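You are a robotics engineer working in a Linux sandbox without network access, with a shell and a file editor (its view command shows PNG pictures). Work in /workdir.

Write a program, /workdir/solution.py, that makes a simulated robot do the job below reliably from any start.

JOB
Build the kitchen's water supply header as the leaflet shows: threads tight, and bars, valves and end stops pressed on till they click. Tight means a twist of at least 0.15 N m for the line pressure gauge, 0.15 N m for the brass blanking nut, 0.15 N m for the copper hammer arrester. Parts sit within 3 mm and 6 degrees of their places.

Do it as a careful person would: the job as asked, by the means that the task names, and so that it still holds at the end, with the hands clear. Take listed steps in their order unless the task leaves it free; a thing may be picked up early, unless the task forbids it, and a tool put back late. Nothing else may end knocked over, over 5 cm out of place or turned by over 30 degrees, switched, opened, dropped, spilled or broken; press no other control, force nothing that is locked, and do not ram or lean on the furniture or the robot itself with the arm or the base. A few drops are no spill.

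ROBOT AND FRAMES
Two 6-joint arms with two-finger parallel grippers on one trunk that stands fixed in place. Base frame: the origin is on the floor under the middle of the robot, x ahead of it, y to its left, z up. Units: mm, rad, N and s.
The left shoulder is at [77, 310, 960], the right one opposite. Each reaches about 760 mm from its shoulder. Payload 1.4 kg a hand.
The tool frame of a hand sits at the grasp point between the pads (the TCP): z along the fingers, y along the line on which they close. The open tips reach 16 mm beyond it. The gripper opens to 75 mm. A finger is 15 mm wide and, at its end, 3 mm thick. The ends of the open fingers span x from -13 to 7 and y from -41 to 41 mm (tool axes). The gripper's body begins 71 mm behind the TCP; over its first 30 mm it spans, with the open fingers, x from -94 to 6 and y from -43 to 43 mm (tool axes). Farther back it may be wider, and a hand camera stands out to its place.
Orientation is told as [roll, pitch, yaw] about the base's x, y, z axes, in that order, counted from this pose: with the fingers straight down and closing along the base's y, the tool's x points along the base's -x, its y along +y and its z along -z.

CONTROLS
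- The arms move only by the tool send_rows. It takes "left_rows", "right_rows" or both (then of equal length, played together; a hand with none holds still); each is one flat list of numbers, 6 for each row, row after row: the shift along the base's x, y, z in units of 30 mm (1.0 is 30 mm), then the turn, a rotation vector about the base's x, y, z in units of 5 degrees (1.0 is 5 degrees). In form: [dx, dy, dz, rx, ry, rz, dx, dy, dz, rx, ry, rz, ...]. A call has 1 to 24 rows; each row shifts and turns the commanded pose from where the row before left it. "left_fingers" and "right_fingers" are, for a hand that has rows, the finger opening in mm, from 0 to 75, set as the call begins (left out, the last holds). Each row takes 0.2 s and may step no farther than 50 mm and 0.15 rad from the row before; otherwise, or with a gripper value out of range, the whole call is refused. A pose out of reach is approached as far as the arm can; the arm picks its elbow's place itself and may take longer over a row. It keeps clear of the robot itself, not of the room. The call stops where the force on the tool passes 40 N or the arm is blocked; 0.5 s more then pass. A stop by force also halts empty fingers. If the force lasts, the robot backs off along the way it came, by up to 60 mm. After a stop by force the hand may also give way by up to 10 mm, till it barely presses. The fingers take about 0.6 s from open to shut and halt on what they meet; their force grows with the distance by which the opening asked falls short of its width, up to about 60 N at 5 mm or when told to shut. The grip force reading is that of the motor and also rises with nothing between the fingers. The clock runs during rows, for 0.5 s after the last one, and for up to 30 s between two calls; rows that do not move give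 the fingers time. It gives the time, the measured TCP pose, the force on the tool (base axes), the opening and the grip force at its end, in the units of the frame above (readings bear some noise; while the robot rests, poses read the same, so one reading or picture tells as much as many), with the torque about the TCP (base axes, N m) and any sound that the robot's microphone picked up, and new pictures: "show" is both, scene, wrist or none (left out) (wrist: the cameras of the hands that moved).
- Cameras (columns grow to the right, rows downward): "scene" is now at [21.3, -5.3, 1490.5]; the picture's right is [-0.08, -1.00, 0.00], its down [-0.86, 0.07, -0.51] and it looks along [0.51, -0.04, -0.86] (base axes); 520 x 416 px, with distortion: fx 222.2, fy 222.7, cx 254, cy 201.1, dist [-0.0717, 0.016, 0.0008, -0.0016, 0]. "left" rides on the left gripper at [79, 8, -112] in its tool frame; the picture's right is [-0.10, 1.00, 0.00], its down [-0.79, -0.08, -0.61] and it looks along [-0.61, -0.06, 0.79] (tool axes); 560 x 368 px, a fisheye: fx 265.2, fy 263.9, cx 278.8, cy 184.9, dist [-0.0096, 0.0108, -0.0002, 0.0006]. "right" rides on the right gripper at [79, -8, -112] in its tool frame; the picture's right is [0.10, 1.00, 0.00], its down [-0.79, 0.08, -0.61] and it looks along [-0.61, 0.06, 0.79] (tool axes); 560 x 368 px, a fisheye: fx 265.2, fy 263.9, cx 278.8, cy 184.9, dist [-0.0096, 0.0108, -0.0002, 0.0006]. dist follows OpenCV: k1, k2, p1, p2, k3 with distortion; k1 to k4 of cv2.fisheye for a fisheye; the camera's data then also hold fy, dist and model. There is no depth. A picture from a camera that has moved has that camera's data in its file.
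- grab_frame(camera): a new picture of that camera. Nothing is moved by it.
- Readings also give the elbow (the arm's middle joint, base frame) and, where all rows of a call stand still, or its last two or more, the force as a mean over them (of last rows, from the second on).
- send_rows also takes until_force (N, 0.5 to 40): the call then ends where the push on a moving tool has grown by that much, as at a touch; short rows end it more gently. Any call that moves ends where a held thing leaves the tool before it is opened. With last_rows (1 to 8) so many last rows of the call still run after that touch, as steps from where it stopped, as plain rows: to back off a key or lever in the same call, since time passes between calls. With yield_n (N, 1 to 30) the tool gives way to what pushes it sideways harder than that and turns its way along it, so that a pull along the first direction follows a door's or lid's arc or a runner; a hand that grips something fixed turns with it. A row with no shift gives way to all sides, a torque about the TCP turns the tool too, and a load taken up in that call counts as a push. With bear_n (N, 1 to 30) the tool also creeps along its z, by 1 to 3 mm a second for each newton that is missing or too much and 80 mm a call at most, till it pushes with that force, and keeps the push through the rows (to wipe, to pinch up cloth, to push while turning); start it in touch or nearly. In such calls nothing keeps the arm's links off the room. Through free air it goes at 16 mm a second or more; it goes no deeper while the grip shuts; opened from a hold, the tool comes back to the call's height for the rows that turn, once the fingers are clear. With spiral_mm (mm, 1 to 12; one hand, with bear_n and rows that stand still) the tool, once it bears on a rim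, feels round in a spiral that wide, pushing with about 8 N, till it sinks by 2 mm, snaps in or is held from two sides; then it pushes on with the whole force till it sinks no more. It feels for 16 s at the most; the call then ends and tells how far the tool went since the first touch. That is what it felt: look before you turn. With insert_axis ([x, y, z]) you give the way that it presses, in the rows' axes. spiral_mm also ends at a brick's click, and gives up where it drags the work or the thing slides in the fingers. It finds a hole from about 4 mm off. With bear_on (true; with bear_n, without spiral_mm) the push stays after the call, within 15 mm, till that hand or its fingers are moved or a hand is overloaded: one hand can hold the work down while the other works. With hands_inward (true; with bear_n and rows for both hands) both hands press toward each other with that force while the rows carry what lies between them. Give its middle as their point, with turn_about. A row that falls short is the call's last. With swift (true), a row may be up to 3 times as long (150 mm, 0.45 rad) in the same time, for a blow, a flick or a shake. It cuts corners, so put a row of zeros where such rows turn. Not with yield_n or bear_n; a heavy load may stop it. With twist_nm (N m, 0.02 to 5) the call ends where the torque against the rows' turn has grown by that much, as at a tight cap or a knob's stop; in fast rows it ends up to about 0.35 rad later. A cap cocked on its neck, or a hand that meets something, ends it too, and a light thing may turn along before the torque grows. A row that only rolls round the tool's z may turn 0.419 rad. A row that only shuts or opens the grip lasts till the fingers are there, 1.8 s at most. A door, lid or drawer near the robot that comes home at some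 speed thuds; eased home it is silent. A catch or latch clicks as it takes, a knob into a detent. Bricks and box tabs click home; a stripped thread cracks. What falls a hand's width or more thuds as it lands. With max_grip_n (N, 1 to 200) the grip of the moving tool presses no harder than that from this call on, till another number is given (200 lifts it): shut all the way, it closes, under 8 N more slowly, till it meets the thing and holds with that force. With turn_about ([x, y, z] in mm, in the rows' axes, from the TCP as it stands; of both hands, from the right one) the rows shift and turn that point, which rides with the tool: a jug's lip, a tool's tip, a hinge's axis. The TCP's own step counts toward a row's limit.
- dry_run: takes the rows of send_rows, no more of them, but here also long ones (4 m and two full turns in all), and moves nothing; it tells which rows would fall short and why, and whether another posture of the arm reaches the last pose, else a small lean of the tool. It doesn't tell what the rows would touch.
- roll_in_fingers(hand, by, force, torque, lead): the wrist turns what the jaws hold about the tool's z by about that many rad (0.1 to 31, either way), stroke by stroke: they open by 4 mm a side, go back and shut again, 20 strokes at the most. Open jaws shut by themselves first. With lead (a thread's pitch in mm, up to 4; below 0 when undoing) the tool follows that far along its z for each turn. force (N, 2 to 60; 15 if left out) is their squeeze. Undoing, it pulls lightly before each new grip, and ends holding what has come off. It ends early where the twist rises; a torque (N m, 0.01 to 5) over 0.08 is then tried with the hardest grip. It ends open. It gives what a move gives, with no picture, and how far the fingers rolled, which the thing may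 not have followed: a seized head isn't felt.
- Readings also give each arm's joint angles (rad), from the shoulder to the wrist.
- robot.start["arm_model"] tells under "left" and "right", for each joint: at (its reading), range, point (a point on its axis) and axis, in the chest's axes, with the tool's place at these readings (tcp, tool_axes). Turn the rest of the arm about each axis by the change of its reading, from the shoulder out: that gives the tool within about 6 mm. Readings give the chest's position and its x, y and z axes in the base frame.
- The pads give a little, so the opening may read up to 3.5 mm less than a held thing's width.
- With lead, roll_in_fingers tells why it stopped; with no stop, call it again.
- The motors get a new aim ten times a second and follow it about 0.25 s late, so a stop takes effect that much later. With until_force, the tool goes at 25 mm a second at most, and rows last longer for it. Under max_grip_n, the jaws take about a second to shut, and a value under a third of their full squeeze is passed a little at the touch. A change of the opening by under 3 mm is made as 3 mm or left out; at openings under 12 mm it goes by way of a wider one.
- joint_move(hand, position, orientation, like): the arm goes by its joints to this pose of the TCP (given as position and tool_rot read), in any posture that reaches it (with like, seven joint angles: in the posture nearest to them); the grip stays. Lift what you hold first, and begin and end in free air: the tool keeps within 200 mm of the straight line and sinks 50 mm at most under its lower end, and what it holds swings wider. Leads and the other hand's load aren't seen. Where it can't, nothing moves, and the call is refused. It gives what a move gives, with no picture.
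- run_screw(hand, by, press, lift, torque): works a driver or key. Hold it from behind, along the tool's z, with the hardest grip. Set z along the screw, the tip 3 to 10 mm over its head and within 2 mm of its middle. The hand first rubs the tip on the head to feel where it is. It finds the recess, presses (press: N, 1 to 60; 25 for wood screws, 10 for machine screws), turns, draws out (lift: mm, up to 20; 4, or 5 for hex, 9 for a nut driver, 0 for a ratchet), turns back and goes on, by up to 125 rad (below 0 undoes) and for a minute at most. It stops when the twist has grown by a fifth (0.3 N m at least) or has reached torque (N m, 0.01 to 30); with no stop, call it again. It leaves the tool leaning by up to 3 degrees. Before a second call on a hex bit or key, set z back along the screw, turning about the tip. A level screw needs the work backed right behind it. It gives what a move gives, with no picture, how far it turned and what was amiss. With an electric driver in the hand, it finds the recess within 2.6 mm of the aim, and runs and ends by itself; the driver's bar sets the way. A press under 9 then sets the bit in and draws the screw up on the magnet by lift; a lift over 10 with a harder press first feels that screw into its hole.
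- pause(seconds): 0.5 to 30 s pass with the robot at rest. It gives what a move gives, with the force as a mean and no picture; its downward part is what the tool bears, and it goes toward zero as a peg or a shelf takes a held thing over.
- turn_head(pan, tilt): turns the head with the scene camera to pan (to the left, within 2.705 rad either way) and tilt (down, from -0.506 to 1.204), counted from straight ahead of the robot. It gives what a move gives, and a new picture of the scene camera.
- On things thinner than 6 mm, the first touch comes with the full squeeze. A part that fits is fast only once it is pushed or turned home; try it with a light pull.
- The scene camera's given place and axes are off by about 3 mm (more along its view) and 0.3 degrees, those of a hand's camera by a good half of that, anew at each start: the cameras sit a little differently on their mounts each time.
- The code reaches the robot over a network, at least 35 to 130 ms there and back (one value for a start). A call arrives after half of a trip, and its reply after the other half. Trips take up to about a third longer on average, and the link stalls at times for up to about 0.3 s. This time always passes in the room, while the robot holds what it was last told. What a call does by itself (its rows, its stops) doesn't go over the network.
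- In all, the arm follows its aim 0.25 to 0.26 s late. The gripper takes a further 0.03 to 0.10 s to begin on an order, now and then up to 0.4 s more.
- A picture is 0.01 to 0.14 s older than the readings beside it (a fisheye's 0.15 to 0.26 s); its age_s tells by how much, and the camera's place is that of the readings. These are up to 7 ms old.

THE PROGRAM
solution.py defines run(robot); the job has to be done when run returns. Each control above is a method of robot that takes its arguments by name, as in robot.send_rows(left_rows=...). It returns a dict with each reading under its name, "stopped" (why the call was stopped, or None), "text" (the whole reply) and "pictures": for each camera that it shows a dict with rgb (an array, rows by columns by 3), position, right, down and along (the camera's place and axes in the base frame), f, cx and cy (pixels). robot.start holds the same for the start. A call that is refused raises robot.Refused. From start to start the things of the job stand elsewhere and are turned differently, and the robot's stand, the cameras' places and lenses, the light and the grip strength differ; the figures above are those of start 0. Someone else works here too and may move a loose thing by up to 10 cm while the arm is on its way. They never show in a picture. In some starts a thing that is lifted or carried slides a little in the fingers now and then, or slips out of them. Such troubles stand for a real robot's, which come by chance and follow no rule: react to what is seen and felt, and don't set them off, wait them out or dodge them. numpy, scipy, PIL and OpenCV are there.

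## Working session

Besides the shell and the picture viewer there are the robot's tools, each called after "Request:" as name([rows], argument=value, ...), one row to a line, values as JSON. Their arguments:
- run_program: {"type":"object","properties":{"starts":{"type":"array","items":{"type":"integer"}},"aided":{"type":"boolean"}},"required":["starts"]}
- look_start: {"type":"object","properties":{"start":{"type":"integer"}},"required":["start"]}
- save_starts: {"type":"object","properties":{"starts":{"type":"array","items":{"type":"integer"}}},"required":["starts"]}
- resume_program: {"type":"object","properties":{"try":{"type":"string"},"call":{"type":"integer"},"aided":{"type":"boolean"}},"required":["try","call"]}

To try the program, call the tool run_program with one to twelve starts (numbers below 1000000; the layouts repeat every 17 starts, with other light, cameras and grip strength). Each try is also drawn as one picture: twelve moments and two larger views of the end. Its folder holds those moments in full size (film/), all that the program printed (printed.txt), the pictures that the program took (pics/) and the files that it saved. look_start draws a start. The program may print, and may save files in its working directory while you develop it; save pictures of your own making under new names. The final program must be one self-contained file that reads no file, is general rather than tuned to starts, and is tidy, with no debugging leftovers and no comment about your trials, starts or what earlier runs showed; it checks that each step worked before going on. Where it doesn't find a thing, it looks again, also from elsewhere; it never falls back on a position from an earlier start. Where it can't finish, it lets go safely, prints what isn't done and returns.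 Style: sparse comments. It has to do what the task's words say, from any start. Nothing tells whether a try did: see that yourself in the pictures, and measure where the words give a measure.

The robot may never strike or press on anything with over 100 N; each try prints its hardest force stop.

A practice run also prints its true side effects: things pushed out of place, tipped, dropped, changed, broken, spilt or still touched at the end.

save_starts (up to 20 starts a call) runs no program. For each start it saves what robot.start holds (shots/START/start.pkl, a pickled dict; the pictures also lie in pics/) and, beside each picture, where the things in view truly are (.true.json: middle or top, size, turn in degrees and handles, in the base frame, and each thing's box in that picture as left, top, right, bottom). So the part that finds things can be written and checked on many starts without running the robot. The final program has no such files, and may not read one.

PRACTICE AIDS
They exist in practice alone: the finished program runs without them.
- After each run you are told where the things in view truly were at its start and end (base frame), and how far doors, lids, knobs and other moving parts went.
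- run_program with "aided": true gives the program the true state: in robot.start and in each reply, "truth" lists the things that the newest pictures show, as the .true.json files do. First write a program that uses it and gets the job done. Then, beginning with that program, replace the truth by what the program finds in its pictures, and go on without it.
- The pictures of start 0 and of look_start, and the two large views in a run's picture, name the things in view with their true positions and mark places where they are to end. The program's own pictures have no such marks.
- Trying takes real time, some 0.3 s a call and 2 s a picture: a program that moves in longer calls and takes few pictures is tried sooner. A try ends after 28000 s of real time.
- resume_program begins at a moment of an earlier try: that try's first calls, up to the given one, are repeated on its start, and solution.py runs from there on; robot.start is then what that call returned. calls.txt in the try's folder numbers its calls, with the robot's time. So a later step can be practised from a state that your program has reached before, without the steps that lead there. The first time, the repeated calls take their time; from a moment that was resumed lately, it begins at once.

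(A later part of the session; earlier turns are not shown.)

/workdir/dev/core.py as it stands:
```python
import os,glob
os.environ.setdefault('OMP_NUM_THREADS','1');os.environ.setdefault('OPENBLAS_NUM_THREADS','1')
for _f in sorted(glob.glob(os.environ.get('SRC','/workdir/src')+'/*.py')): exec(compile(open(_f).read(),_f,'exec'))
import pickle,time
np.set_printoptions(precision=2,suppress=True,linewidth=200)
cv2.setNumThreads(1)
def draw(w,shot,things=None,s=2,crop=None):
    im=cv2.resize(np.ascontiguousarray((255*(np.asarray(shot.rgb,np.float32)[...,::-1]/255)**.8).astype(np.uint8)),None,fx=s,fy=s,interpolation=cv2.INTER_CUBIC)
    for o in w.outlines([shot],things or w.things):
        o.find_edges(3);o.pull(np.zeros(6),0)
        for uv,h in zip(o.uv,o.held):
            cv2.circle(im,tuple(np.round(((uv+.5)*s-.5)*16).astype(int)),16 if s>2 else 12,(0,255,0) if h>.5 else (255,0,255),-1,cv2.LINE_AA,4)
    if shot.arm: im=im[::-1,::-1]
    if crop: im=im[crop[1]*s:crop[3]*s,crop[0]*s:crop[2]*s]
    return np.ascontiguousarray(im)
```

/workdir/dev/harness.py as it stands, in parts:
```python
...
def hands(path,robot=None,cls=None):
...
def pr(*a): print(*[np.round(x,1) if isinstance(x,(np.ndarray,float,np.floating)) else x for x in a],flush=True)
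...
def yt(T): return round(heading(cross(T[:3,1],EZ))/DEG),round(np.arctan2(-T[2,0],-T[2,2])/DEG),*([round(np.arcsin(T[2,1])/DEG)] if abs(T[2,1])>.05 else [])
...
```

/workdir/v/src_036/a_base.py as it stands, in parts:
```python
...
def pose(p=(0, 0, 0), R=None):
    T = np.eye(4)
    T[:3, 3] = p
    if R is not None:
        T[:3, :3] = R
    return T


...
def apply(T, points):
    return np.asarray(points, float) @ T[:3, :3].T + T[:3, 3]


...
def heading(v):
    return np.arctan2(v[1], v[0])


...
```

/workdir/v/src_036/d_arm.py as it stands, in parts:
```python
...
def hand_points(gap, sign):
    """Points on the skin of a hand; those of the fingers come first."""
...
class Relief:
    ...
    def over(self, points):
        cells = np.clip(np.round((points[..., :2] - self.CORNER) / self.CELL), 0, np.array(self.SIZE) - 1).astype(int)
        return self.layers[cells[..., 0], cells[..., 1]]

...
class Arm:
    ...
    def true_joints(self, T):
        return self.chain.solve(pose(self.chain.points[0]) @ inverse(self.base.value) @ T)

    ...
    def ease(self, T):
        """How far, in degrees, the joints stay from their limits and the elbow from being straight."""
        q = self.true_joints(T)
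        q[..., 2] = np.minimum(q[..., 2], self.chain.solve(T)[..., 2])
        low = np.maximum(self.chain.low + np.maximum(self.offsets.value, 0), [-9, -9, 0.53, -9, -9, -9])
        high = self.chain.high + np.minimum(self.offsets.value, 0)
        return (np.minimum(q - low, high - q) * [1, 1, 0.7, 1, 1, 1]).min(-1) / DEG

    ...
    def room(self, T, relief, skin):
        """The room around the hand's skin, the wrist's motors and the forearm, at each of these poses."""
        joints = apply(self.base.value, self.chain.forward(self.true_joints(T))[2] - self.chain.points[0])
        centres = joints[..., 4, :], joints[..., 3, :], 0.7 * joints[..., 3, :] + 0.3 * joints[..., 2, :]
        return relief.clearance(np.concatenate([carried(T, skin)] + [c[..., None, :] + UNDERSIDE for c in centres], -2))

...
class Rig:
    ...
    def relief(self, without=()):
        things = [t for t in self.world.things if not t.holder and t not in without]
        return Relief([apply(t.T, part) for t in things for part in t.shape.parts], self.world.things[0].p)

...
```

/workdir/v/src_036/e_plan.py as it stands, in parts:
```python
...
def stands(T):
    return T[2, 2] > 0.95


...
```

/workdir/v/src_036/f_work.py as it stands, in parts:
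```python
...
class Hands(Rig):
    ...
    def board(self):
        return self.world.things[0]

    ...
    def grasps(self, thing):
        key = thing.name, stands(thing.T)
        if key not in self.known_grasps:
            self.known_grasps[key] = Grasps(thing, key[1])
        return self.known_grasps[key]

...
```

```bash
cd /workdir; cat src/g_find.py src/h_job.py
```

```text
# ---------------------------------------------------------------- finding

GRID = np.stack(np.meshgrid(np.arange(250, 790, 5.0), np.arange(-680, 681, 5.0), [0], indexing="ij"), -1).reshape(-1, 3)
FLATS = ("board", "tray")
HEAD_VIEWS = ((0, 0.95), (0.3, 1.1), (-0.3, 0.85))
BOARD_VIEWS = ((-60, 90, 172, -30, 12), (10, 60, 142, -55, 42), (30, 70, 122, 5, 42), (-20, 10, 102, -25, 30), (-170, 130, 122, -45, 5))
TRAY_VIEWS = ((40, -10, 150, -30, 35), (30, 30, 150, 30, 30), (-70, 20, 150, 0, 5), (-140, -40, 130, 25, 0), (-110, 90, 130, -30, 5))
SLOTS = list(zip(np.linspace(-112, 112, 5), ("red", "blue", "blue", "red", "blue")))
TRAY_SEATS = (
    [("bar", "red", upright([10, 70, 0.5])), ("arrester", "", upright([84.3, -2, 0.4]))]
    + [("stop", "", upright([x, -72, 0.4])) for x, _ in SLOTS],
    [("bar", "blue", upright([10.3, -70.3, 0.6]))]
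    + [("valve", colour, upright([x + 0.4, 2, 0.4], -np.pi / 2)) for x, colour in SLOTS]
    + [("pipe", colour, upright([x, 68, 0])) for x, colour in SLOTS])


def attitudes(thing):
    """The ways in which a thing may rest, with its first mark over the origin."""
    yaws = np.arange(-12, 13, 4) * DEG if thing.kind in FLATS else YAWS if thing.kind == "bar" else [0]
    turns = [rot(EZ * yaw) for yaw in yaws]
    if thing.kind == "bar":
        turns += [turn @ rot(EX * side * np.pi / 2) for turn in turns for side in (1, -1)]
    elif thing.kind not in FLATS:
        tips, yaws = ((66, 90), YAWS[::3]) if thing.kind == "gauge" else ((90,), YAWS[:18:3])
        turns += [rot(EZ * yaw) @ rot(EY * tip * DEG) @ rot(EZ * np.pi / 2) for yaw in yaws for tip in tips]
        turns += [rot(EX * np.pi)] * (thing.kind == "gauge")
    return [pose([*-(R @ thing.shape.marks[0][1])[:2], -(thing.shape.corners @ R[2]).min()], R) for R in turns]


def variants(thing, T):
    """The poses that fill about the same room as this one."""
    spins = dict(valve=YAWS[::3], nut=YAWS[:6:3], gauge=YAWS[:6:3], arrester=YAWS[:6:3]).get(thing.kind, [0])
    one_way = thing.kind in ("valve", "gauge", "bar") or thing.kind == "arrester" and stands(T)
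    poses = [end @ upright(0, spin) for end in ([T] if one_way else [T, end_over_end(thing, T)]) for spin in spins]
    return [T for T in poses if not would_roll(thing, T)]


class Colours:
    """What a shot shows of each paint, outside of the things that are known."""

    def __init__(self, shot, world):
        self.shot, self.view, self.maps = shot, inverse(shot.camera()[0]), {}
        self.open = np.ones(shot.rgb.shape[:2], np.uint8)
        for _, shape, T in world.scenery(shot):
            for corners, (_, paint, *_) in zip(shape.parts, shape.solids):
                X = apply(T, (corners[:, None] + corners).reshape(-1, 3) / 2 if len(corners) == 8 else corners)
                if paint not in (PAINT["wood"], PAINT["green"]) and (X[:, 2] > 5).any():
                    cv2.fillConvexPoly(self.open, cv2.convexHull(np.round(shot.lens.project(X[X[:, 2] > 5])).astype(np.int32)), 0)
        self.open = cv2.erode(self.open, np.ones((3, 3), np.uint8))
        self.tints = cv2.GaussianBlur(colour_features(shot.rgb), (0, 0), 1.5 if shot.arm else 0.6)
        seen, rows, columns = self.pixels(GRID[::7] + EZ * BENCH_HEIGHT)
        around = self.tints[rows[seen], columns[seen]]
        around = around[norm(around - TINTS[PAINT["bench"]], axis=1) < 0.3]
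        self.bench = np.median(np.vstack([around, TINTS[PAINT["bench"]]]), 0)

    def pixels(self, points):
        X = apply(self.view, points)
        uv = self.shot.lens.project(X)
        seen = self.shot.shows(uv) & (X[..., 2] > 5)
        columns, rows = np.moveaxis(np.round(uv * seen[..., None]).astype(int), -1, 0)
        return seen & (self.open[rows, columns] > 0), rows, columns

    def likeness(self, paint, points):
        if paint not in self.maps:
            weights = np.float32([1, 1, 1 if paint in (PAINT["white"], PAINT["black"]) else 0.3])
            want, step = (TINTS[paint] - TINTS[PAINT["bench"]]) * weights, (self.tints - self.bench) * weights
            along = step @ unit(want)
            self.maps[paint] = (np.clip(2 * along / norm(want) - 0.3, 0, 1)
                                * np.clip(5 * along / (norm(step, axis=2) + 1e-6) - 3.6, 0, 1)).astype(np.float32)
        seen, rows, columns = self.pixels(points)
        return np.array([self.maps[paint][rows, columns] * seen, seen])


def colour_votes(thing, colours, floor):
    """Poses of a thing for which the shots show its paints, each with a score; the best first."""
    def score(marks, T, cells):
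        like, seen = sum(np.max([c.likeness(paint, cells + apply(T, point)) for paint in paints], 0)
                         for c in colours for paints, point in marks)
        return like / (seen + 0.5 * len(marks))

    marks, votes, likely = thing.shape.marks, [], {}
    halo = [(marks[0][0], point) for point in RING[::3] * (thing.shape.reach + 15)]
    for number, T in enumerate(attitudes(thing)):
        height = round(apply(T, marks[0][1])[2] / 4)
        if height not in likely:
            first = score(marks[:1], T, floor)
            likely[height] = floor[np.argsort(-first)[:min(1500, (first > 0.1).sum())]]
        cells = likely[height]
        scores = score(marks, T, cells) - score(halo, pose(apply(T, thing.shape.middle) * [1, 1, 0]), cells)
        votes += [(s, number, shifted(T, cell)) for s, cell in zip(scores, cells) if s > 0.12]
    return sorted(votes, key=lambda vote: -vote[0])


def candidates(thing, colours, floor):
    """The best poses of a thing by colour, spot by spot."""
    votes = colour_votes(thing, colours, floor)
    middles = np.reshape([apply(T, thing.shape.middle)[:2] for *_, T in votes], (-1, 2))
    left = np.ones(len(votes), bool)
    while left.any():
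        top = left.argmax()
        near = left & (norm(middles - middles[top], axis=1) < max(22, 0.7 * thing.shape.reach))
        left &= ~near
        poses = {}
        for i in np.flatnonzero(near):
            if votes[i][0] > 0.7 * votes[top][0]:
                poses.setdefault(votes[i][1], votes[i][2])
        yield apply(votes[top][2], thing.shape.middle), list(poses.values())


def merit(sightings):
    return sum(s.held - 0.3 * s.count for s in sightings)


def convincing(sightings):
    return [s for s in sightings if s.held > 0.35 * s.count]


def new_thing(kind, colour="", frame=None):
    return Thing(kind, colour, SHAPES[kind](colour) if colour else SHAPES[kind](), frame)


class Finder(Hands):
    def floor(self):
        """The grid of spots, each at the height of the bench, tray or board there."""
        x, y, _ = (GRID - self.board.p).T
        grid = GRID[(x > -255) & (x < np.where(abs(y) < 455, 150, 230)) & (abs(y) < 600)] + EZ * BENCH_HEIGHT
        for flat in (t for t in self.world.things if t.kind in FLATS):
            grid[(abs(apply(inverse(flat.T), grid)) < flat.shape.parts[0].max(0))[:, :2].all(1), 2] = flat.p[2]
        return grid

    def find_flat(self, shots, kind, shape, seats=()):
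        """Finds the board or a tray in the last overview; a tray comes with the parts that it should hold."""
        world, shot, fits = self.world, shots[-1], []
        spots = candidates(Thing(kind, "", shape), [Colours(shot, world)], GRID + EZ * BENCH_HEIGHT)
        for _, (T, *_) in itertools.islice(spots, 3):
            things = [Thing(kind, "", shape, world.add(Frame(T), spread([12, 12, 0.7], [0.05, 0.05, 3])))]
            for part, colour, seat in seats:
                link = things[0].frame, lever(T[:3, :3] @ seat[:3, 3])
                doubt = spread([0.8, 0.8, 0.3], [0.1, 0.1, 0.3 if part == "bar" else 15])
                things.append(new_thing(part, colour, world.add(Frame(T @ seat), doubt, [link])))
            fits.append((things, world.match([shot], things, (3, 1.5))))
        things, sightings = max(fits, key=lambda fit: merit(fit[1]), default=((), ()))
        self.trace("flat", things[0], [round(quality(f[1]) * 100) for f in fits])
        if quality(sightings) > 0.35:
            world.things += things
            world.accept(convincing(sightings))
        self.settle(shots)
        return quality(sightings) > 0.35

    def learn(self, shot, widths=()):
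        self.world.accept(convincing(self.world.match([shot], self.world.things, widths)))

    def review(self, shots):
        """Fits everything to all these shots anew, and drops the parts that they don't show."""
        world = self.world
        found = [s for shot in shots for s in world.match([shot], world.things)]
        for thing in world.things[:]:
            q = quality([s for s in found if s.thing is thing and s.shot.arm])
            self.trace("review", thing, round(q * 100))
            if thing.kind not in FLATS and q < 0.42:
                world.things.remove(thing)
        world.sightings = []
        world.accept([s for s in convincing(found) if s.thing in world.things])
        self.settle(shots)

    def survey(self):
        """Finds the board and the trays, and learns the arms' errors from close views of them."""
        for arm in self.arms:
            arm.follow([shifted(arm.T, EZ * max(0, 950 - arm.T[2, 3])), arm.home])
        flats = [("board", board_shape()), *(("tray", tray_shape(i), TRAY_SEATS[i]) for i in (0, 1))]
        shots = []
        for view in HEAD_VIEWS:
            if flats:
                shots.append(self.overview(*view))
            while flats and self.find_flat(shots, *flats[0]):
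                flats.pop(0)
        if flats:
            raise Trouble(f"a {flats[0][0]} is nowhere in sight")
        trays = [t for t in self.world.things if t.kind == "tray"]
        for arm in self.arms:
            tray = max(trays, key=lambda t: arm.sign * t.p[1])
            for middle, views in ((self.board.p, BOARD_VIEWS), (tray.p, TRAY_VIEWS)):
                for x, y, z, yaw, tilt in views:
                    poses = (tool_pose(middle + [x, arm.sign * y, z], arm.sign * yaw * DEG, t * DEG) for t in range(tilt, 66, 5))
                    for T in itertools.islice((T for T in poses if arm.ease(T) > 7), 1):
                        arm.follow([T], rest=1)
                        shots.append(self.shoot(arm))
                        self.learn(shots[-1], (6, 3, 1.5))
            arm.follow([arm.home])
        self.review(shots)
        return shots

    def viewpoints(self, point):
        """An arm, and two poses from which its camera has a close, free view of a point."""
        relief = self.relief()
        ways = np.array(list(itertools.product((0, 45, 90), np.arange(0, 51, 5) * DEG, YAWS)))
        poses = np.array([tool_pose(point, yaw, tilt) @ pose([-20, 0, -100 - 25 * tilt - extra]) for extra, tilt, yaw in ways])
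        choices = []
        for arm in self.arms:
            eyes = (poses @ arm.given_mount)[:, :3, 3]
            costs = ways[:, 0] / 60 + ways[:, 1] ** 2 + 3 * relief.hides(point, eyes)
            costs[(arm.ease(poses) < 3) | (arm.room(poses, relief, arm.skin(75)) < 15)] = np.inf
            first = costs.argmin()
            again = costs + 3 * np.maximum(1 - norm(eyes - eyes[first], axis=1) / 150, 0)
            choices.append((costs.min() + again.min(), arm, poses[[first, again.argmin()]]))
        cost, arm, views = min(choices, key=lambda choice: choice[0])
        return arm, views if np.isfinite(cost) else []

    def close_shots(self, point, count=2):
        arm, views = self.viewpoints(point)
        shots = []
        for T in views[:count]:
            self.clear_for(arm)
            arm.go(T, self.relief(), 75)
            shots.append(self.shoot(arm))
            self.learn(shots[-1])
        return shots

    def fit(self, thing, poses, shots, widths):
        """Fits a thing's outline from each of these poses; gives the best pose, its frame and its sightings."""
        fits = []
        for T in poses:
            if abs(T[2, 2]) > 0.99 and thing.kind != "bar":
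                doubt = spread([3, 3, 0.7], [0.3, 0.3, 15])
            else:
                arm = lever(-T[:3, :3] @ thing.shape.middle)
                doubt = arm @ spread([4, 4, 3], 5 if thing.kind == "bar" else 12) @ arm.T
            thing.frame = self.world.add(Frame(T), doubt)
            found = self.world.match(shots, [thing], widths)
            fits.append((found[0].shot.camera()[0] @ found[0].T if found else T, thing.frame, found))
        return max(fits, key=lambda fit: merit(fit[2]))

    def make_out(self, thing, poses, shots):
        T, *_ = self.fit(thing, poses, shots, (3, 1.5))
        return self.fit(thing, variants(thing, T), shots, (1.5,))[1:]

    def take_in(self, thing, poses, shots):
        """Tells if these close shots show the thing at one of these poses, and takes it in if so."""
        thing.frame, found = self.make_out(thing, poses, shots)
        twin = dict(nut="stop", stop="nut").get(thing.kind)
        rival = self.make_out(new_thing(twin), poses, shots)[1] if twin and quality(found) > 0.43 else []
        self.trace("examine", thing, thing.p, thing.T[:3, 2], len(poses), round(quality(found) * 100), round(merit(found)), round(merit(rival)))
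        seen = quality(found) > 0.43 and merit(found) > max(merit(rival), 15)
        if seen:
            self.world.things.append(thing)
            self.world.accept(found)
        return seen

    def spots(self, thing, shots, point, radius, count):
        """The likeliest spots for a thing around a point, by the colours in these shots."""
        floor = self.floor()
        floor = floor[norm((floor - point)[:, :2], axis=1) < radius + thing.shape.reach]
        return list(itertools.islice(candidates(thing, [Colours(s, self.world) for s in shots], floor), count)) if shots else []

    def searches(self):
        """Sets of shots of the whole bench, each more thorough than the last."""
        for view in HEAD_VIEWS[:2]:
            for arm in self.arms:
                self.go_home(arm)
            yield [self.overview(*view)]
        for side, x in itertools.product((1, -1), (-160, 30)):
            yield [shot for y in (40, 200, 360, 500)
                   for shot in self.close_shots(np.array([self.board.p[0] + x, side * y, BENCH_HEIGHT + 20]), 1)]

    def search(self, thing, shots, centre, radius):
        """Examines the likeliest spots for a thing: around the centre in these shots, and then everywhere."""
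        tried = []
        for wide in itertools.chain([shots], self.searches()):
            for point, _ in self.spots(thing, wide, centre, radius, 3):
                if all(norm(point - other) > 20 for other in tried):
                    tried.append(point)
                    close = self.close_shots(point)
                    seen = any(self.take_in(thing, poses, close) for _, poses in self.spots(thing, close, point, 30, 2))
                    self.settle(shots)
                    if seen:
                        return
            radius = np.inf
        thing.frame = None
        raise Trouble(f"the {thing.name} can't be found")

    def find(self, thing, shots=()):
        """Looks for a thing, first where it was last seen."""
        axis = np.zeros(3)
        if thing.frame:
            last = thing.T
            axis, centre = last[:3, 2], apply(last, thing.shape.middle)
            shots = self.close_shots(centre)
            if not (shots and self.take_in(thing, [last], shots)):
                self.search(thing, shots, centre, 130)
        else:
            self.search(thing, shots, self.board.p, np.inf)
        # A valve looks alike at both ends; they are still known if it has only rolled or been shifted.
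        if thing.kind == "valve" and abs(thing.T[:3, 2] @ axis) < 0.85:
            self.unknown_ends.add(thing)
        elif thing.kind == "valve" and thing.T[:3, 2] @ axis < 0:
            self.swap_ends(thing)
        self.settle(shots)
# ---------------------------------------------------------------- the job

OUTLETS = (("red", 1), ("red", 0), ("blue", 1), ("blue", 2), ("blue", 0))
STEPS = ([("bar", "red", None), ("bar", "blue", None), ("nut", "red", 2), ("gauge", "blue", 3)]
         + [("valve", *outlet) for outlet in OUTLETS] + [("arrester", "red", 3)]
         + [(kind, *outlet) for kind in ("pipe", "stop") for outlet in OUTLETS])
ATTEMPTS = 10
DOUBTS_ON_MATE = dict(bar=spread([0.8, 0.8, 1], 0.4), valve=spread([0.4, 0.4, 1], [0.7, 0.7, 3]),
                      pipe=spread([0.3, 0.3, 0.4], [0.6, 0.6, 5]), stop=spread([2, 2, 0.7], [2, 2, 5]))


def part_for(step):
    kind, row, _ = step
    return kind, row if kind in ("bar", "valve", "pipe") else ""


def describe(step):
    kind, row, port = step
    return f"the {row} bar" if port is None else f"the {kind} at port {port + 1} of the {row} bar"


class Job(Finder):
    def __init__(self, robot):
        super().__init__(robot)
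        self.parts, self.fitted = [], {}

    def take_stock(self):
        shots = self.survey()
        self.parts = [t for t in self.world.things if t.kind not in FLATS]
        missing = [part_for(step) for step in STEPS]
        for thing in self.parts:
            missing.remove((thing.kind, thing.colour))
        # Parts with colours of their own come first, so that their brass isn't taken for the nut or a stop.
        for part in sorted(missing, key=lambda part: ("bar", "arrester", "gauge", "valve", "pipe", "nut", "stop").index(part[0])):
            self.parts.append(new_thing(*part))
            try:
                self.find(self.parts[-1], shots)
            except Trouble as trouble:
                self.recover(trouble)
        self.settle()

    def mate(self, step):
        kind, row, port = step
        if kind == "bar":
            return self.board
        return self.fitted[dict(pipe=("valve", row, port), stop=("pipe", row, port)).get(kind, ("bar", row, None))]

    def seat(self, step):
        kind, row, port = step
        if kind == "bar":
            return self.board.T @ upright([ROW if row == "red" else -ROW, 0, 8.4], -np.pi / 2)
        if kind in SEAT_OVER_VALVE:
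            return upright(apply(self.fitted["valve", row, port].T, EZ * SEAT_OVER_VALVE[kind]))
        return self.mate(step).T @ upright([PORTS[port], 0, 27.8], -np.pi / 2)

    def in_place(self, thing, seat):
        off, turn = offsets(thing, seat), rotvec((inverse(seat) @ thing.T)[:3, :3])
        self.trace("check", thing, off, turn / DEG)
        if thing.kind == "pipe":
            return mated(thing, seat) and off[0, 2] < 3
        return (norm(off[:, :2], axis=1).max() < 2.7 and off[:, 2].max() < (2.8 if thing in self.clicked else 1.8)
                and angle_between(thing.T[:3, 2], EZ) < 5.5 * DEG and (thing.kind == "stop" or abs(turn[2]) < 5 * DEG))

    def choose(self, step):
        """The loose part for this step that is the easiest to bring."""
        loose = [t for t in self.parts if (t.kind, t.colour) == part_for(step) and t not in self.fitted.values()]
        known = [t for t in loose if t in self.world.things]
        handy = [t for t in known if stands(t.T)] or known or loose[:1]
        return handy[0] if len(handy) == 1 else min(handy, key=lambda t: self.plan(t, self.seat(step)).cost)

    def fetch(self, thing, step):
        """Takes a part in a grip that suits its seat. Gives the arm, and the place as it is known at any time."""
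        for toll in (2, 3, 4, 6, 8, 12, 16, 24):
            leg = self.plan(thing, self.seat(step), toll)
            self.trace("leg", thing, leg)
            if not np.isfinite(leg.cost):
                break
            if leg.start[:3, 2] @ thing.T[:3, 2] < 0:
                self.swap_ends(thing)
            end, seat = leg.end, self.seat(step)
            self.take(leg.arm, thing, leg.grasp)
            if thing.kind == "valve" and not leg.final and not lies(end):
                end = end @ spin_between(inverse(thing.frame.value), leg.grasp)
            if leg.final:
                return leg.arm, lambda: self.seat(step) @ inverse(seat) @ end
            self.set_down(leg.arm, end)
        raise Trouble(f"there is no way to take the {thing.name}")

    def push_on(self, thing, step):
        started = mated(thing, self.seat(step))
        if not started:
            self.clicked.discard(thing)
        arm, place = self.fetch(thing, step)
        if not started:
            self.lower(arm, place, self.mate(step))
        self.press(arm, place)
        self.attach(thing, self.mate(step), place(), DOUBTS_ON_MATE[thing.kind])
        doubts = [spread(0.1, 0.1), spread([2, 2, 5], 1 if thing.kind in ("bar", "pipe") else 4)]
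        if not self.look(arm, {thing: doubts, **self.leaning(self.mate(step), place())}):
            raise Lost(thing, "didn't stay on")
        if not self.in_place(thing, self.seat(step)):
            raise Trouble(f"the {thing.name} isn't home")
        if thing.kind == "pipe":
            self.attach(thing, self.mate(step), place(), DOUBTS_ON_MATE["pipe"])
        if thing.kind != "pipe" and thing not in self.clicked:
            # A valve looks alike at both ends, but the wrong one slides home without a click.
            if thing.kind == "valve":
                self.swap_ends(thing)
                self.unknown_ends.discard(thing)
            raise Trouble(f"the {thing.name} hasn't clicked")

    def screw_on(self, thing, step):
        if not mated(thing, self.seat(step)):
            arm, place = self.fetch(thing, step)
            self.lower(arm, place, self.mate(step))
            self.catch_thread(arm, place)
        self.screw(thing, lambda: self.seat(step))

    def empty_hand(self, arm):
        if arm.load:
            arm.set_fingers(0)
            self.check_grip(arm)
            self.put_away(arm)
        elif arm.shut:
            self.let_go(arm)

    def let_go(self, arm):
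        if arm.load:
            self.rehome(arm.load, None, spread(2, 3))
        arm.set_fingers(arm.gap + 10)
        self.withdraw(arm, arm.T)

    def recover(self, trouble, tries=3):
        """Gets both hands empty and clear."""
        print(trouble)
        if isinstance(trouble, Lost) and trouble.thing in self.world.things:
            self.world.things.remove(trouble.thing)
        try:
            for arm in self.arms:
                if tries:
                    self.empty_hand(arm)
                elif arm.shut:
                    self.let_go(arm)
        except Trouble as further:
            if tries:
                self.recover(further, tries - 1)

    def mount(self, step):
        thing, vain_searches = self.choose(step), 0
        for _ in range(ATTEMPTS):
            try:
                if thing not in self.world.things:
                    self.find(thing)
                    if self.plan(thing, self.seat(step)).cost > 40:
                        thing = self.choose(step)
                (self.screw_on if thing.kind in THREADED else self.push_on)(thing, step)
                self.fitted[step] = thing
                return
            except Trouble as trouble:
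                self.recover(trouble)
            vain_searches += not thing.frame
            if vain_searches == 2:
                break
        raise Trouble(f"{describe(step)} won't go on")

    def stand_back(self):
        for arm in self.arms:
            try:
                self.go_home(arm)
            except Trouble as trouble:
                print(trouble)


def run(robot):
    job = Job(robot)
    try:
        job.take_stock()
        for step in STEPS:
            job.mount(step)
    except Exception as trouble:
        job.recover(trouble)
    if job.world.things:
        job.stand_back()
    left = [describe(step) for step in STEPS if step not in job.fitted]
    print("Not done: " + ", ".join(left) if left else "The header is built.")
```

```bash
cd /workdir; ls runs/036_start163 | head -50 | tr '\n' ' '; echo; grep -n "" runs/036_start163/log.txt | tail -90 | cut -c1-220
```

```text
calls.pkl calls.txt ck_00.pkl ck_01.pkl ck_02.pkl ck_03.pkl ck_04.pkl ck_05.pkl ck_06.pkl ck_07.pkl ck_08.pkl ck_09.pkl ck_10.pkl ck_11.pkl ck_12.pkl ck_13.pkl ck_14.pkl ck_15.pkl ck_16.pkl ck_17.pkl ck_18.pkl ck_stock.pkl film film.png log.txt ov_0055_left.jpg ov_0061_left.jpg ov_0067_left.jpg ov_0069_left.jpg ov_0077_left.jpg ov_0080_right.jpg ov_0089_right.jpg ov_0096_right.jpg ov_0098_right.jpg ov_0106_right.jpg ov_0109_left.jpg ov_0120_left.jpg ov_0126_left.jpg ov_0131_left.jpg ov_0133_left.jpg ov_0138_left.jpg ov_0156_left.jpg ov_0173_left.jpg ov_0190_left.jpg ov_0207_left.jpg ov_0224_left.jpg ov_0229_left.jpg ov_0234_left.jpg ov_0250_left.jpg ov_0261_left.jpg 
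513:  #827  ['heard: snap']
514:  #827 t=1403.1 press stop 19 [ 0.8 -0.2 18.2] [-1.2  0.4 -1.1  0.2  0.2  1.1]
515:  #831 look stop q [68] [590.4  79.5 886.8] [  0.4   0.1 -60. ]
516:  #831 look red pipe q [53, 53] [590.2  79.5 830. ] [ -0.2   0.1 -60. ]
517:  #831 t=1407.4 check stop [ 0.2 -0.1 -0.2] [  0.4   0.1 -60. ]
518:== checkpoint 15 at call 831 t=1407.4 cpu 81
519:LEG stop left True 1.1 h [ 0.  0. 20.] from (22, 35) to (-30, 35) [591.  139.2 886.9] [0. 0. 1.]
520:  #833 look stop q [74] [535.4 282.7 749.4] [ 0.1  0.2 -8.1]
521:  #838 stopped in row 8 (left hand): the held thing left the tool; the commanded pose is now the measured one []
522:!! #838 t=1419.5 Stopped('stopped in row 8 (left hand): the held thing left the tool; the commanded pose is now the measured one')
523:stopped in row 8 (left hand): the held thing left the tool; the commanded pose is now the measured one
524:!! #839 t=1420.3 Lost("the stop isn't in the fingers")
525:the stop isn't in the fingers
526:  #845 t=1427.8 examine stop [594.4 192.8 839.3] [ 0. -0.  1.] 1 27 -4 0
527:  #850 t=1440.3 examine stop [602.7 231.5 751.6] [-1.   0.1  0. ] 7 70 45 26
528:LEG stop left True 1.1 h [ 0.  0. 20.] from (-64, 35) to (0, 35) [591.  139.3 886.9] [0. 0. 1.]
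529:  #852 look stop q [73] [479.9 290.  749.4] [-0.1 -0.1 -3.5]
530:  #856 stopped in row 1 (left hand): the held thing left the tool; the commanded pose is now the measured one []
531:!! #856 t=1453.5 Stopped('stopped in row 1 (left hand): the held thing left the tool; the commanded pose is now the measured one')
532:stopped in row 1 (left hand): the held thing left the tool; the commanded pose is now the measured one
533:!! #857 t=1454.3 Lost("the stop isn't in the fingers")
534:the stop isn't in the fingers
535:  #863 t=1465.8 examine stop [481.7 290.8 768. ] [-0.  0.  1.] 1 30 2 0
536:  #867 t=1476.5 examine stop [481.8 290.6 749.3] [-0.  0.  1.] 7 71 53 17
537:LEG stop left True 1.1 h [ 0.  0. 20.] from (-60, 36) to (0, 35) [591.  139.3 886.9] [0. 0. 1.]
538:  #870 look stop q [74] [481.6 291.4 749.6] [-0.1 -0.6  1.4]
539:  #875 look stop q [63] [590.4 139.3 924.6] [ 1.2  0.6 62.8] inhand [-0.2  0.4 19.5] (-63, 36)
540:  #875 look red pipe q [56, 56] [590.7 139.3 830. ] [-0.4 -0.3 60. ]
541:  #877 t=1499.4 lower stop 0 [0.  0.2 0. ] [-5.   2.1  6.4  0.6  1.7  3.2]
542:  #878 look stop q [69] [586.2 141.  893.2] [ 0.7  0.8 59.9] inhand [-0.2  0.4 19.5] (-60, 35)
543:  #878 t=1499.4 lower stop 0 [0.  0.2 0. ] [-4.8  1.8  6.3  0.2  1.  -0.1]
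544:  #879 t=1501.6 press stop 4 [ 2.5 -0.8  5.7] [ 1.2  0.   1.7 -0.1 -0.2 -0.2]
545:  #880 t=1503.1 press stop 9 [ 6.5 -2.3 11.6] [ 1.3 -0.5  2.5 -0.  -0.4 -0.5]
546:  #881 t=1504.5 press stop 14 [ 1.3 -0.9 14.8] [-0.4 -0.   2.1  0.  -0.  -0.3]
547:  #882  ['heard: snap']
548:  #882 t=1506.0 press stop 19 [ 0.8  0.4 18.7] [-1.9  0.1 -0.1 -0.   0.3 -0.2]
549:  #886 look stop q [73] [590.1 139.5 887.3] [ 0.2  0.6 60. ]
550:  #886 look red pipe q [49, 49] [590.9 139.3 829.7] [-0.2  0.  60. ]
551:  #886 t=1510.5 check stop [-0.8  0.2  0.4] [ 0.2  0.6 60. ]
552:== checkpoint 16 at call 886 t=1510.5 cpu 93
553:LEG stop left True 1.0 h [ 0.  0. 16.] from (64, 20) to (-20, 20) [491.2  78.9 887. ] [0. 0. 1.]
554:  #889 look stop q [73] [424.4 296.6 749.3] [-0.  -0.  -5.7]
555:  #894 look stop q [67] [490.6  79.6 925.6] [ -2.5  -0.2 -92.6] inhand [-0.2  0.2 15.1] (73, 20)
556:  #894 look blue pipe q [68] [491.1  79.5 830.1] [  0.8  -0.5 -90. ]
557:  #896 t=1530.0 lower stop 0 [-0.1 -0.1  0. ] [-4.6  1.2  5.5  1.1  1.5 -2.9]
558:  #897 look stop q [71] [486.4  80.3 892.5] [ -0.3   2.4 -93. ] inhand [-0.2  0.4 15. ] (73, 21)
559:  #897 t=1530.0 lower stop 0 [-0.1 -0.1  0. ] [-4.7  1.3  5.5  1.3  1.7 -3.1]
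560:  #898 t=1532.2 press stop 4 [-3.2  1.   3.4] [-0.8  0.7  0.8  0.1 -0.  -2.9]
561:  #899 t=1533.9 press stop 9 [-8.2  3.4  6.8] [-0.  -0.2  1.4 -0.  -0.  -3.3]
562:  #900 t=1535.3 press stop 14 [-2.5  1.2 14.1] [ 1.1 -0.4  1.6 -0.1 -0.3 -3. ]
563:  #901  ['heard: snap']
564:  #901 t=1536.8 press stop 19 [-0.3 -0.5 19.6] [-0.1 -0.3  1.2 -0.1 -0.1 -3. ]
565:  #905 look stop q [65] [491.2  79.4 887.1] [  0.4   0.3 -90. ]
566:  #905 look blue pipe q [43, 43] [491.1  79.1 830. ] [ -0.5  -0.5 -90. ]
567:  #905 t=1541.5 check stop [0.1 0.4 0.1] [  0.4   0.3 -90. ]
568:== checkpoint 17 at call 905 t=1541.5 cpu 95
569:LEG stop left True 1.0 h [ 0.  0. 20.] from (73, 30) to (-30, 30) [491.4  19.2 886.9] [0. 0. 1.]
570:  #907 look stop q [75] [369.1 303.4 749.4] [ 0.  -0.1 -6.8]
571:  #912 look stop q [70] [491.6  20.  924.8] [  -0.2   -0.2 -109.2] inhand [-0.3 -0.9 20.1] (79, 30)
572:  #912 look blue pipe q [58] [491.4  19.2 830.1] [   0.7   -0.5 -110. ]
573:  #915 t=1561.0 lower stop 0 [-0.3 -0.4  0. ] [ 0.8 -1.2 18.5 -0.2 -0.3  0.6]
574:  #916 look stop q [69] [491.5  17.5 905. ] [  -0.    -0.2 -109.5] inhand [-0.3 -0.8 20. ] (79, 30)
575:  #916 t=1561.0 lower stop 0 [-0.3 -0.4  0. ] [ 0.1 -1.6 18.1 -0.2 -0.1  0.5]
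576:  #919 look stop q [70] [491.3  18.6 926.4] [   0.1   -0.1 -109.4] inhand [-0.2 -0.7 19.9] (79, 30)
577:  #919 look blue pipe q [60] [491.6  19.5 830.2] [   0.9   -0.2 -110. ]
578:  #923 t=1570.2 lower stop 1 [-0.8 -0.1  0. ] [-5.8  2.8  5.1  0.9  1.6  0.6]
579:  #924 look stop q [73] [485.5  21.7 892.1] [  -1.     1.4 -112.6] inhand [-0.2 -0.6 19.9] (82, 29)
580:  #924 t=1570.2 lower stop 1 [-0.8 -0.1  0. ] [-5.8  2.5  5.3  0.5  1.4 -2.6]
581:  #925 t=1572.7 press stop 4 [ 0.1 -0.2  4.7] [-0.3 -0.2  1.9  0.1  0.  -2.4]
582:  #926 t=1574.1 press stop 9 [ 1.1  0.2 10.3] [ 0.5 -0.5  2.3 -0.1 -0.4 -2.6]
583:  #927  ['heard: snap']
584:  #927 t=1575.5 press stop 14 [-2.   1.  12.9] [-0.4  0.   1.6  0.1  0.1 -2.4]
585:  #931 look stop q [69] [490.7  19.1 887.3] [  -0.7    0.4 -110. ]
586:  #931 look blue pipe q [41, 41] [491.3  19.1 829.8] [  -0.3   -0.2 -110. ]
587:  #931 t=1579.8 check stop [-0.6 -0.   0.5] [  -0.7    0.4 -110. ]
588:== checkpoint 18 at call 931 t=1579.8 cpu 97
589:LEG stop left True inf h [ 0.  0. 13.] from (-87, -171, 89) to (0, -180) [491.6 138.3 887.2] [0. 0. 1.]
590:!! #931 t=1579.8 Trouble('there is no way to take the stop')
591:there is no way to take the stop
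592:LEG stop left True inf h [ 0.  0. 13.] from (-87, -171, 89) to (0, -180) [491.6 138.3 887.2] [0. 0. 1.]
593:!! #931 t=1579.8 Trouble('there is no way to take the stop')
594:there is no way to take the stop
595:LEG stop left True inf h [ 0.  0. 13.] from (-87, -171, 89) to (0, -180) [491.6 138.3 887.2] [0. 0. 1.]
596:!! #931 t=1579.8 Trouble('there is no way to take the stop')
597:there is no way to take the stop
598:LEG stop left True inf h [ 0.  0. 13.] from (-87, -171, 89) to (0, -180) [491.6 138.3 887.2] [0. 0. 1.]
599:!! #931 t=1579.8 Trouble('there is no way to take the stop')
600:there is no way to take the stop
601:LEG stop left True inf h [ 0.  0. 13.] from (-87, -171, 89) to (0, -180) [491.6 138.3 887.2] [0. 0. 1.]
602:!! #931 t=1579.8 Trouble('there is no way to take the stop')
```

```bash
cd /workdir; cat dev/harness.py; cat dev/t40.py; cat dev/t43.py; cat dev/t39.py
```

```text
from core import *
import core,io,sys,traceback
SKIP=('taken','stops so far','stopped in','left_','right_','chest','head','time','left joints','right joints','truth')
def notes(r): return [l for l in r['text'].split('\n') if not l.startswith(SKIP)]
class Tap:
    """Logs calls; counts them for checkpoints."""
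    def __init__(s,robot,n=0,verbose=False):
        s._r=robot;s.start=robot.start;s.Refused=robot.Refused;s.n=n;s.f=open('calls.pkl','wb');s.verbose=verbose;s.last=None;s.truth=None;s.t=0
        s._log('start',{},robot.start)
    def _log(s,name,kw,r):
        d={k:v for k,v in r.items() if k!='pictures'}
        d['pictures']={c:{**{k:v for k,v in p.items() if k!='rgb'},'png':cv2.imencode('.png',p['rgb'])[1]} for c,p in (r.get('pictures') or {}).items()}
        pickle.dump((s.n,name,kw,d),s.f);s.f.flush()
    def __getattr__(s,name):
        def f(**kw):
            s.n+=1;r=getattr(s._r,name)(**kw);s._log(name,kw,r);s.last=r;s.t=r.get('time',s.t)
            if r.get('truth'):s.truth=r['truth']
            if s.verbose and name!='grab_frame' and (notes(r) or r['stopped']):print(f'  #{s.n}',r['stopped'] or '',notes(r))
            return r
        return f
def readlog(path):
    out=[];f=open(path+'/calls.pkl','rb')
    while True:
        try:n,name,kw,d=pickle.load(f)
        except Exception:return out
        for p in d['pictures'].values():p['rgb']=cv2.imdecode(p.pop('png'),1)
        out.append((n,name,kw,d))
def save(job,name):
    robot=job.robot;job.robot=None;k=job.known_grasps;job.known_grasps={}
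    Shot.__getstate__=lambda s:{**s.__dict__,'blurs':{}}
    pickle.dump((robot.n,job),open(f'ck_{name}.pkl','wb'));job.robot=robot;job.known_grasps=k
    print(f'== checkpoint {name} at call {robot.n} t={robot.t} cpu',round(time.process_time()),flush=True)
def hands(path,robot=None,cls=None):
    n,job=pickle.load(open(path if path.startswith('/') else '/workdir/runs/'+path,'rb'))
    job.robot=Tap(robot,n,True) if robot else None
    job.__class__=Job;job.known_grasps={}
    for k,v in dict(clicked=set(),unknown_ends={t for t in job.world.things if t.kind=='valve' and not stands(t.T)}).items():job.__dict__.setdefault(k,v)
    for a in job.arms:a.__dict__.setdefault('shut',False);a.__dict__.setdefault('barred',[])
    for t in {*job.world.things,*job.__dict__.get('parts',())}:
        t.shape=board_shape() if t.kind=='board' else tray_shape(len(t.shape.parts)>4) if t.kind=='tray' else new_thing(t.kind,t.colour).shape
    return job
def pr(*a): print(*[np.round(x,1) if isinstance(x,(np.ndarray,float,np.floating)) else x for x in a],flush=True)
def d6(A,B): return difference(A,B)*[1,1,1,57.3,57.3,57.3]
def named(rig,n,k=0): return [t for t in rig.world.things if t.name==n][k]
def yt(T): return round(heading(cross(T[:3,1],EZ))/DEG),round(np.arctan2(-T[2,0],-T[2,2])/DEG),*([round(np.arcsin(T[2,1])/DEG)] if abs(T[2,1])>.05 else [])
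def leg(L,t): pr('LEG',t.name,L.arm.side,L.final,L.cost,'h',apply(L.grasp,PINCH),'from',yt(L.start@L.grasp),'to',yt(L.end@L.grasp),L.end[:3,3],L.end[:3,2])
SPOTS={}
def terr(s,t):
    tr=getattr(s.robot,'truth',None);tr=tr.get('things') if isinstance(tr,dict) else tr
    c=apply(t.T,t.shape.corners);c=(c.min(0)+c.max(0))/2
    C=[x for x in tr or () if t.kind in x['name'] and t.colour in x['name'] and 'centre' in x]
    if not C:return []
    x=min(C,key=lambda x:norm(c-x['centre']))
    return ['err',c-x['centre'],'tilt',x.get('tilt')] if norm(c-x['centre'])<25 else []
def _shown(s,shot,things):
    cv2.imwrite(f'ov_{s.robot.n:04d}_{shot.arm.side}.jpg',draw(s.world,shot),[cv2.IMWRITE_JPEG_QUALITY,80])
    for t in things:
        pr(f'  #{s.robot.n} look',t.name,'q',SPOTS.get(t),t.p,rotvec(t.T[:3,:3])/DEG,*(['inhand',apply(inverse(t.frame.value),PINCH),yt(inverse(t.frame.value))] if t.holder else []),*terr(s,t))
def _trace(s,tag,t,*a):
    if tag=='save':return save(s,t if isinstance(t,str) else '%02d'%STEPS.index(t))
    if tag=='leg':return leg(a[0],t)
    if tag=='spot':SPOTS[t]=a[0];return
    if tag=='review':return print(t.name,a[0],end='; ')
    pr(f'  #{s.robot.n} t={s.robot.t}',tag,getattr(t,'name',None) or t.side,*[x*[1,1,1,57.3,57.3,57.3] if np.shape(x)==(6,) and tag!='check' else np.ravel(x) if np.ndim(x)>1 else x for x in a])
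Hands.trace=_trace;Hands.shown=_shown
def _build(s):
    if not s.parts:s.take_stock();s.trace('save','stock')
    for step in STEPS:
        if step not in s.fitted:s.mount(step);s.trace('save',step)
    s.stand_back()
Job.build=_build
def full(robot,ck=None,then=None,upto=None,most=7,until=2000):
    out=sys.stdout;sys.stdout=open('log.txt','w',buffering=1);t0=time.time()
    job=hands(ck,robot,Job) if ck else Job(Tap(robot,0,True))
    if upto:
        mount=Job.mount
        def limited(s,step):
            if STEPS.index(step)>upto or os.path.exists('/workdir/HALT'):raise KeyboardInterrupt
            mount(s,step)
        Job.mount=limited
    rec=Job.recover;count=[0]
    def recover(s,e,*a):
        print(f'!! #{s.robot.n} t={s.robot.t}',repr(e));print(f'#{s.robot.n}',str(e)[:90],file=out)
        count[0]+=1
        if os.path.exists('/workdir/HALT') or count[0]>most or s.robot.t>until:raise KeyboardInterrupt
        rec(s,e,*a)
    Job.recover=recover
    try: (then or Job.build)(job)
    except Trouble as e: print('GAVE UP',e,file=out)
    except KeyboardInterrupt: pass
    except Exception: traceback.print_exc(file=sys.stdout);print(traceback.format_exc()[-500:],file=out)
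    import resource
    print('DONE',len(job.fitted),'of',len(STEPS),'t',job.robot.t,'cpu',round(time.process_time()),'real',round(time.time()-t0),'MB',resource.getrusage(0).ru_maxrss//1024,file=out)
def freefit(job,a,tag=''):
    w=job.world;shot=job.shoot(a);C0=shot.camera()[0]
    m=w.add(Frame(C0.copy()),spread(8,2));s2=copy.copy(shot);s2.mount,s2.arm=m,None
    near=[t for t in w.things if norm(t.p-a.T[:3,3])<400 and 'bar' not in t.name and not t.holder]
    S=convincing(w.match([s2],near,(6,3,1.5)))
    vals=[u.value for u in w.unknowns];away=w.away.copy()
    w.accept(S);C=m.value
    for u,v in zip(w.unknowns,vals):u.value=v
    w.sightings=[];w.away=away;w.covariance=None;job.settle()
    pr(tag,job.robot.n,job.robot.t,a.side,a.q/DEG,(a.chain.solve(a.aim)-a.q)/DEG,'q',round(quality(S)*100),d6(C,C0))
class Replay:
    class Refused(Exception):pass
    def __init__(s,run,n=0,hook=None):
        s.f=open(f'/workdir/runs/{run}/calls.pkl','rb');s.n=-1;s.t=0;s.hook=hook;s.truth=None
        while s.n<n:s.n=pickle.load(s.f)[0]
    def __getattr__(s,name):
        def f(**kw):
            if s.hook:s.hook(s.n)
            s.n,nm,k,r=pickle.load(s.f);assert nm==name,(s.n,nm,name);s.t=r.get('time',s.t)
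            for p in r['pictures'].values():p['rgb']=cv2.imdecode(p.pop('png'),1)
            s.truth=r.get('truth') or s.truth;return r
        return f
def replay(run,ck,hook=None):
    n,_=pickle.load(open(f'/workdir/runs/{run}/ck_{ck}.pkl','rb'));job=hands(f'{run}/ck_{ck}.pkl');job.robot=Replay(run,n,hook and (lambda n:hook(job,n)))
    Hands.shown=lambda *a:None;Hands.trace=lambda s,tag,*a:None if tag=='save' else _trace(s,tag,*a)
    return job
from harness import *
import core
job=hands('/workdir/v/ck141.pkl');step=STEPS[15]
t=[t for t in job.parts if t.kind=='stop' and not stands(t.T)][0]
pr(job.board.p,t.p,t.T[:3,2],[x.p.round() for x in job.parts if x.kind=='stop'])
L=job.plan(t,job.seat(step));leg(L,t)
for x in job.parts:
    if x.kind=='stop' and x is not t:job.world.things.remove(x)
L=job.plan(t,job.seat(step));leg(L,t)
G=job.grasps(t);tools=t.T@G.poses;tilt=np.arccos(-tools[...,2,2]);lean=abs(tools[...,2,1]);ok=(tilt<76*DEG)&(lean<.45)&np.isfinite(G.base)
a=job.left;R=job.relief([t])
for n,i in zip(*np.nonzero(ok)):
    T=tools[n,i];e=a.ease(T)
    if e>0:
        P=apply(T,hand_points(G.widths[n]+7,1));c=np.minimum(P[:,2:]-R.over(P),R.ROOMS).max(-1)
        if c.min()>-12:pr(yt(T),G.widths[n],'ease',e,a.ease(pose(EZ*35)@T),'room',a.room(T,R,hand_points(G.widths[n]+7,1)),c.min(),P[c.argmin()])
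from harness import *
job=hands('/workdir/v/ck141.pkl')
t=[t for t in job.parts if t.kind=='stop' and not stands(t.T)][0]
for x in job.parts:
    if x.kind=='stop':job.world.things.remove(x)
R=job.relief();G=job.grasps(t);rng=np.random.default_rng(0);B=job.board.p
floor=job.floor();floor=floor[(abs(floor[:,0]-B[0]+40)<150)&(abs(floor[:,1]-B[1]-60)<240)]
on_side=pose(EZ*12.3,rot(EY*np.pi/2))@pose(-EZ*13)
im=cv2.cvtColor(np.clip((R.layers[...,0]-735)*1.5,0,255).astype(np.uint8),cv2.COLOR_GRAY2BGR);im=cv2.resize(im,None,fx=4,fy=4,interpolation=0)
res=[]
while len(res)<260:
    p=floor[rng.integers(len(floor))];T=upright(p,rng.uniform(0,7))@on_side
    P=apply(T,t.shape.corners)
    if (R.over(P)[...,0]>P[:,2]+.6).any():continue
    tools=T@G.poses;tilt=np.arccos(np.clip(-tools[...,2,2],-1,1));lean=abs(tools[...,2,1]);out=[]
    for spare,ml in ((7,.45),(2,.45),(2,.75)):
        b=-99
        for a in job.arms:
            ok=(tilt<76*DEG)&(lean<ml)&np.isfinite(G.base);ok[ok]=np.minimum(a.ease(tools[ok]),a.ease(pose(EZ*35)@tools[ok])+2)>1
            if ok.any():b=max(b,a.room(tools[ok],R,hand_points(25+spare,a.sign)).max())
        out.append(b)
    res.append(out);c=((p[:2]-R.CORNER)/2*4)[::-1].astype(int)
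    col=(0,255,0) if out[0]>2.1 else (0,255,255) if out[0]>0 else (0,140,255) if out[1]>0 else (255,0,255) if out[2]>0 else (0,0,255)
    d=(T[:2,2][::-1]*12).astype(int);cv2.line(im,tuple(map(int,c-d)),tuple(map(int,c+d)),col,4)
res=np.array(res);print((res>0).mean(0),(res>2.1).mean(0))
cv2.imwrite('/workdir/v/a.png',im[300:1050,1350:2450][::-1,::-1])
from harness import *
job=replay('035_start141','14')
def fetch(s,thing,step,f=Job.fetch):
    if s.robot.n<774:return f(s,thing,step)
    r=s.robot;s.robot=None;s.known_grasps={};pickle.dump((774,s),open('/workdir/v/ck141.pkl','wb'));sys.exit()
Job.fetch=fetch
job.build()
```

```bash
cd /workdir/dev; cat > t47.py <<'E'
from harness import *
job=hands('036_start163/ck_18.pkl');step=STEPS[19]
t=[t for t in job.parts if t.kind=='stop' and not stands(t.T)][0]
pr(job.board.p,t.p,t.T[:3,2],[(x.p.round(),heading(x.T[:3,0])/DEG) for x in job.world.things if x.kind=='tray'])
G=job.grasps(t);tools=t.T@G.poses;tilt=np.arccos(-tools[...,2,2]);lean=abs(tools[...,2,1]);ok=(tilt<76*DEG)&(lean<.45)&np.isfinite(G.base)
a=job.left;R=job.relief([t]);pr(a.chain.low/DEG,a.chain.high/DEG)
out=[]
for n,i in zip(*np.nonzero(ok)):
    T=tools[n,i];e=a.ease(T)
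    P=apply(T,hand_points(G.widths[n]+7,1));c=np.minimum(P[:,2:]-R.over(P),R.ROOMS).max(-1)
    if c.min()>-3:pr(yt(T),G.widths[n],'ease',e,a.ease(pose(EZ*35)@T),a.true_joints(T)/DEG,'room',a.room(T,R,hand_points(G.widths[n]+7,1)),c.min(),P[c.argmin()])
E
python3 t47.py | head -60 | cut -c1-200; ls ../runs/036_start163/film
```

```text
[541.1  49.  757.1] [602.8 231.5 751.4] [-1.   0.1  0. ] [(array([489., 361., 749.]), np.float64(-7.146970950775258)), (array([ 485., -302.,  748.]), np.float64(-0.008931657175675166))]
[-148.  -88.    2.  -88.    2. -118.] [173. 118. 175.  88. 178. 118.]
(84, 20) 25.9 ease -11.6 -11.6 [  9.1  86.5  13.8  83.4 109.5  93.7] room 0.0 0.0 [605.5 223.  753.7]
(84, -10) 25.9 ease -11.6 -11.6 [-0.6 88.2 13.8 81.6 80.  83.6] room 0.0 0.0 [605.3 223.  744.7]
(84, -20) 25.9 ease -11.6 -11.6 [-3.5 89.9 13.8 82.1 70.4 80.3] room 0.0 0.0 [605.3 221.9 746.3]
(84, 20) 25.9 ease -11.6 -11.6 [  9.2  86.2  13.8  83.8 109.5  93.8] room 0.0 0.0 [605.4 221.8 757. ]
(84, -10) 25.9 ease -11.6 -11.6 [-0.7 87.8 13.8 82.  80.  83.6] room 2.0 2.0 [605.5 223.6 748.2]
(84, -20) 25.9 ease -11.6 -11.6 [-3.6 89.6 13.8 82.5 70.4 80.2] room 0.0 0.0 [608.4 222.8 749.5]
(84, -30) 25.9 ease -11.6 -11.6 [-6.2 91.8 13.8 83.7 60.9 76.5] room 0.0 0.0 [605.4 222.9 751. ]
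(84, -40) 25.9 ease -11.6 -11.6 [-8.3 94.4 13.8 85.8 51.7 72.1] room -2.9 -2.9 [616.3 335.9 745.7]
(-96, 10) 25.9 ease -11.6 -11.6 [  8.5  86.5  13.8  81.7  79.6 -87.1] room 0.0 0.0 [605.4 222.  751. ]
(-96, 20) 25.9 ease -11.6 -11.6 [  5.2  86.5  13.8  82.4  69.7 -90.4] room 0.0 0.0 [605.4 222.1 752.6]
(-96, 30) 25.9 ease -11.6 -11.6 [  2.   87.2  13.8  83.6  59.9 -94.2] room 0.0 0.0 [605.5 222.5 754.2]
(-96, 40) 25.9 ease -11.6 -11.6 [ -1.1  88.5  13.8  85.9  50.3 -98.8] room 0.0 0.0 [608.4 222.7 747.8]
(-96, 50) 25.9 ease -11.6 -11.6 [  -3.9   90.4   13.8   89.5   41.1 -104.6] room 0.0 0.0 [605.4 222.5 749.3]
(-96, 10) 25.9 ease -11.6 -11.6 [  8.5  86.1  13.8  82.1  79.6 -87.1] room 0.0 0.0 [605.5 222.6 754.4]
(-96, 20) 25.9 ease -11.6 -11.6 [  5.1  86.2  13.8  82.8  69.7 -90.6] room 0.0 0.0 [610.  222.9 755.8]
(-96, 30) 25.9 ease -11.6 -11.6 [  1.8  86.9  13.8  84.1  59.9 -94.5] room 2.0 2.0 [605.7 224.2 757.2]
(-96, 40) 25.9 ease -11.6 -11.6 [ -1.3  88.3  13.8  86.3  50.4 -99.1] room 2.0 2.0 [608.6 225.  750.5]
(-96, 50) 25.9 ease -11.6 -11.6 [  -4.2   90.2   13.8   90.    41.1 -105. ] room 2.0 2.0 [608.7 224.9 751.5]
00_0s.png
01_45s.png
02_91s.png
03_158s.png
04_250s.png
05_388s.png
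06_540s.png
07_746s.png
08_921s.png
09_1136s.png
10_1325s.png
11_1580s.png
```

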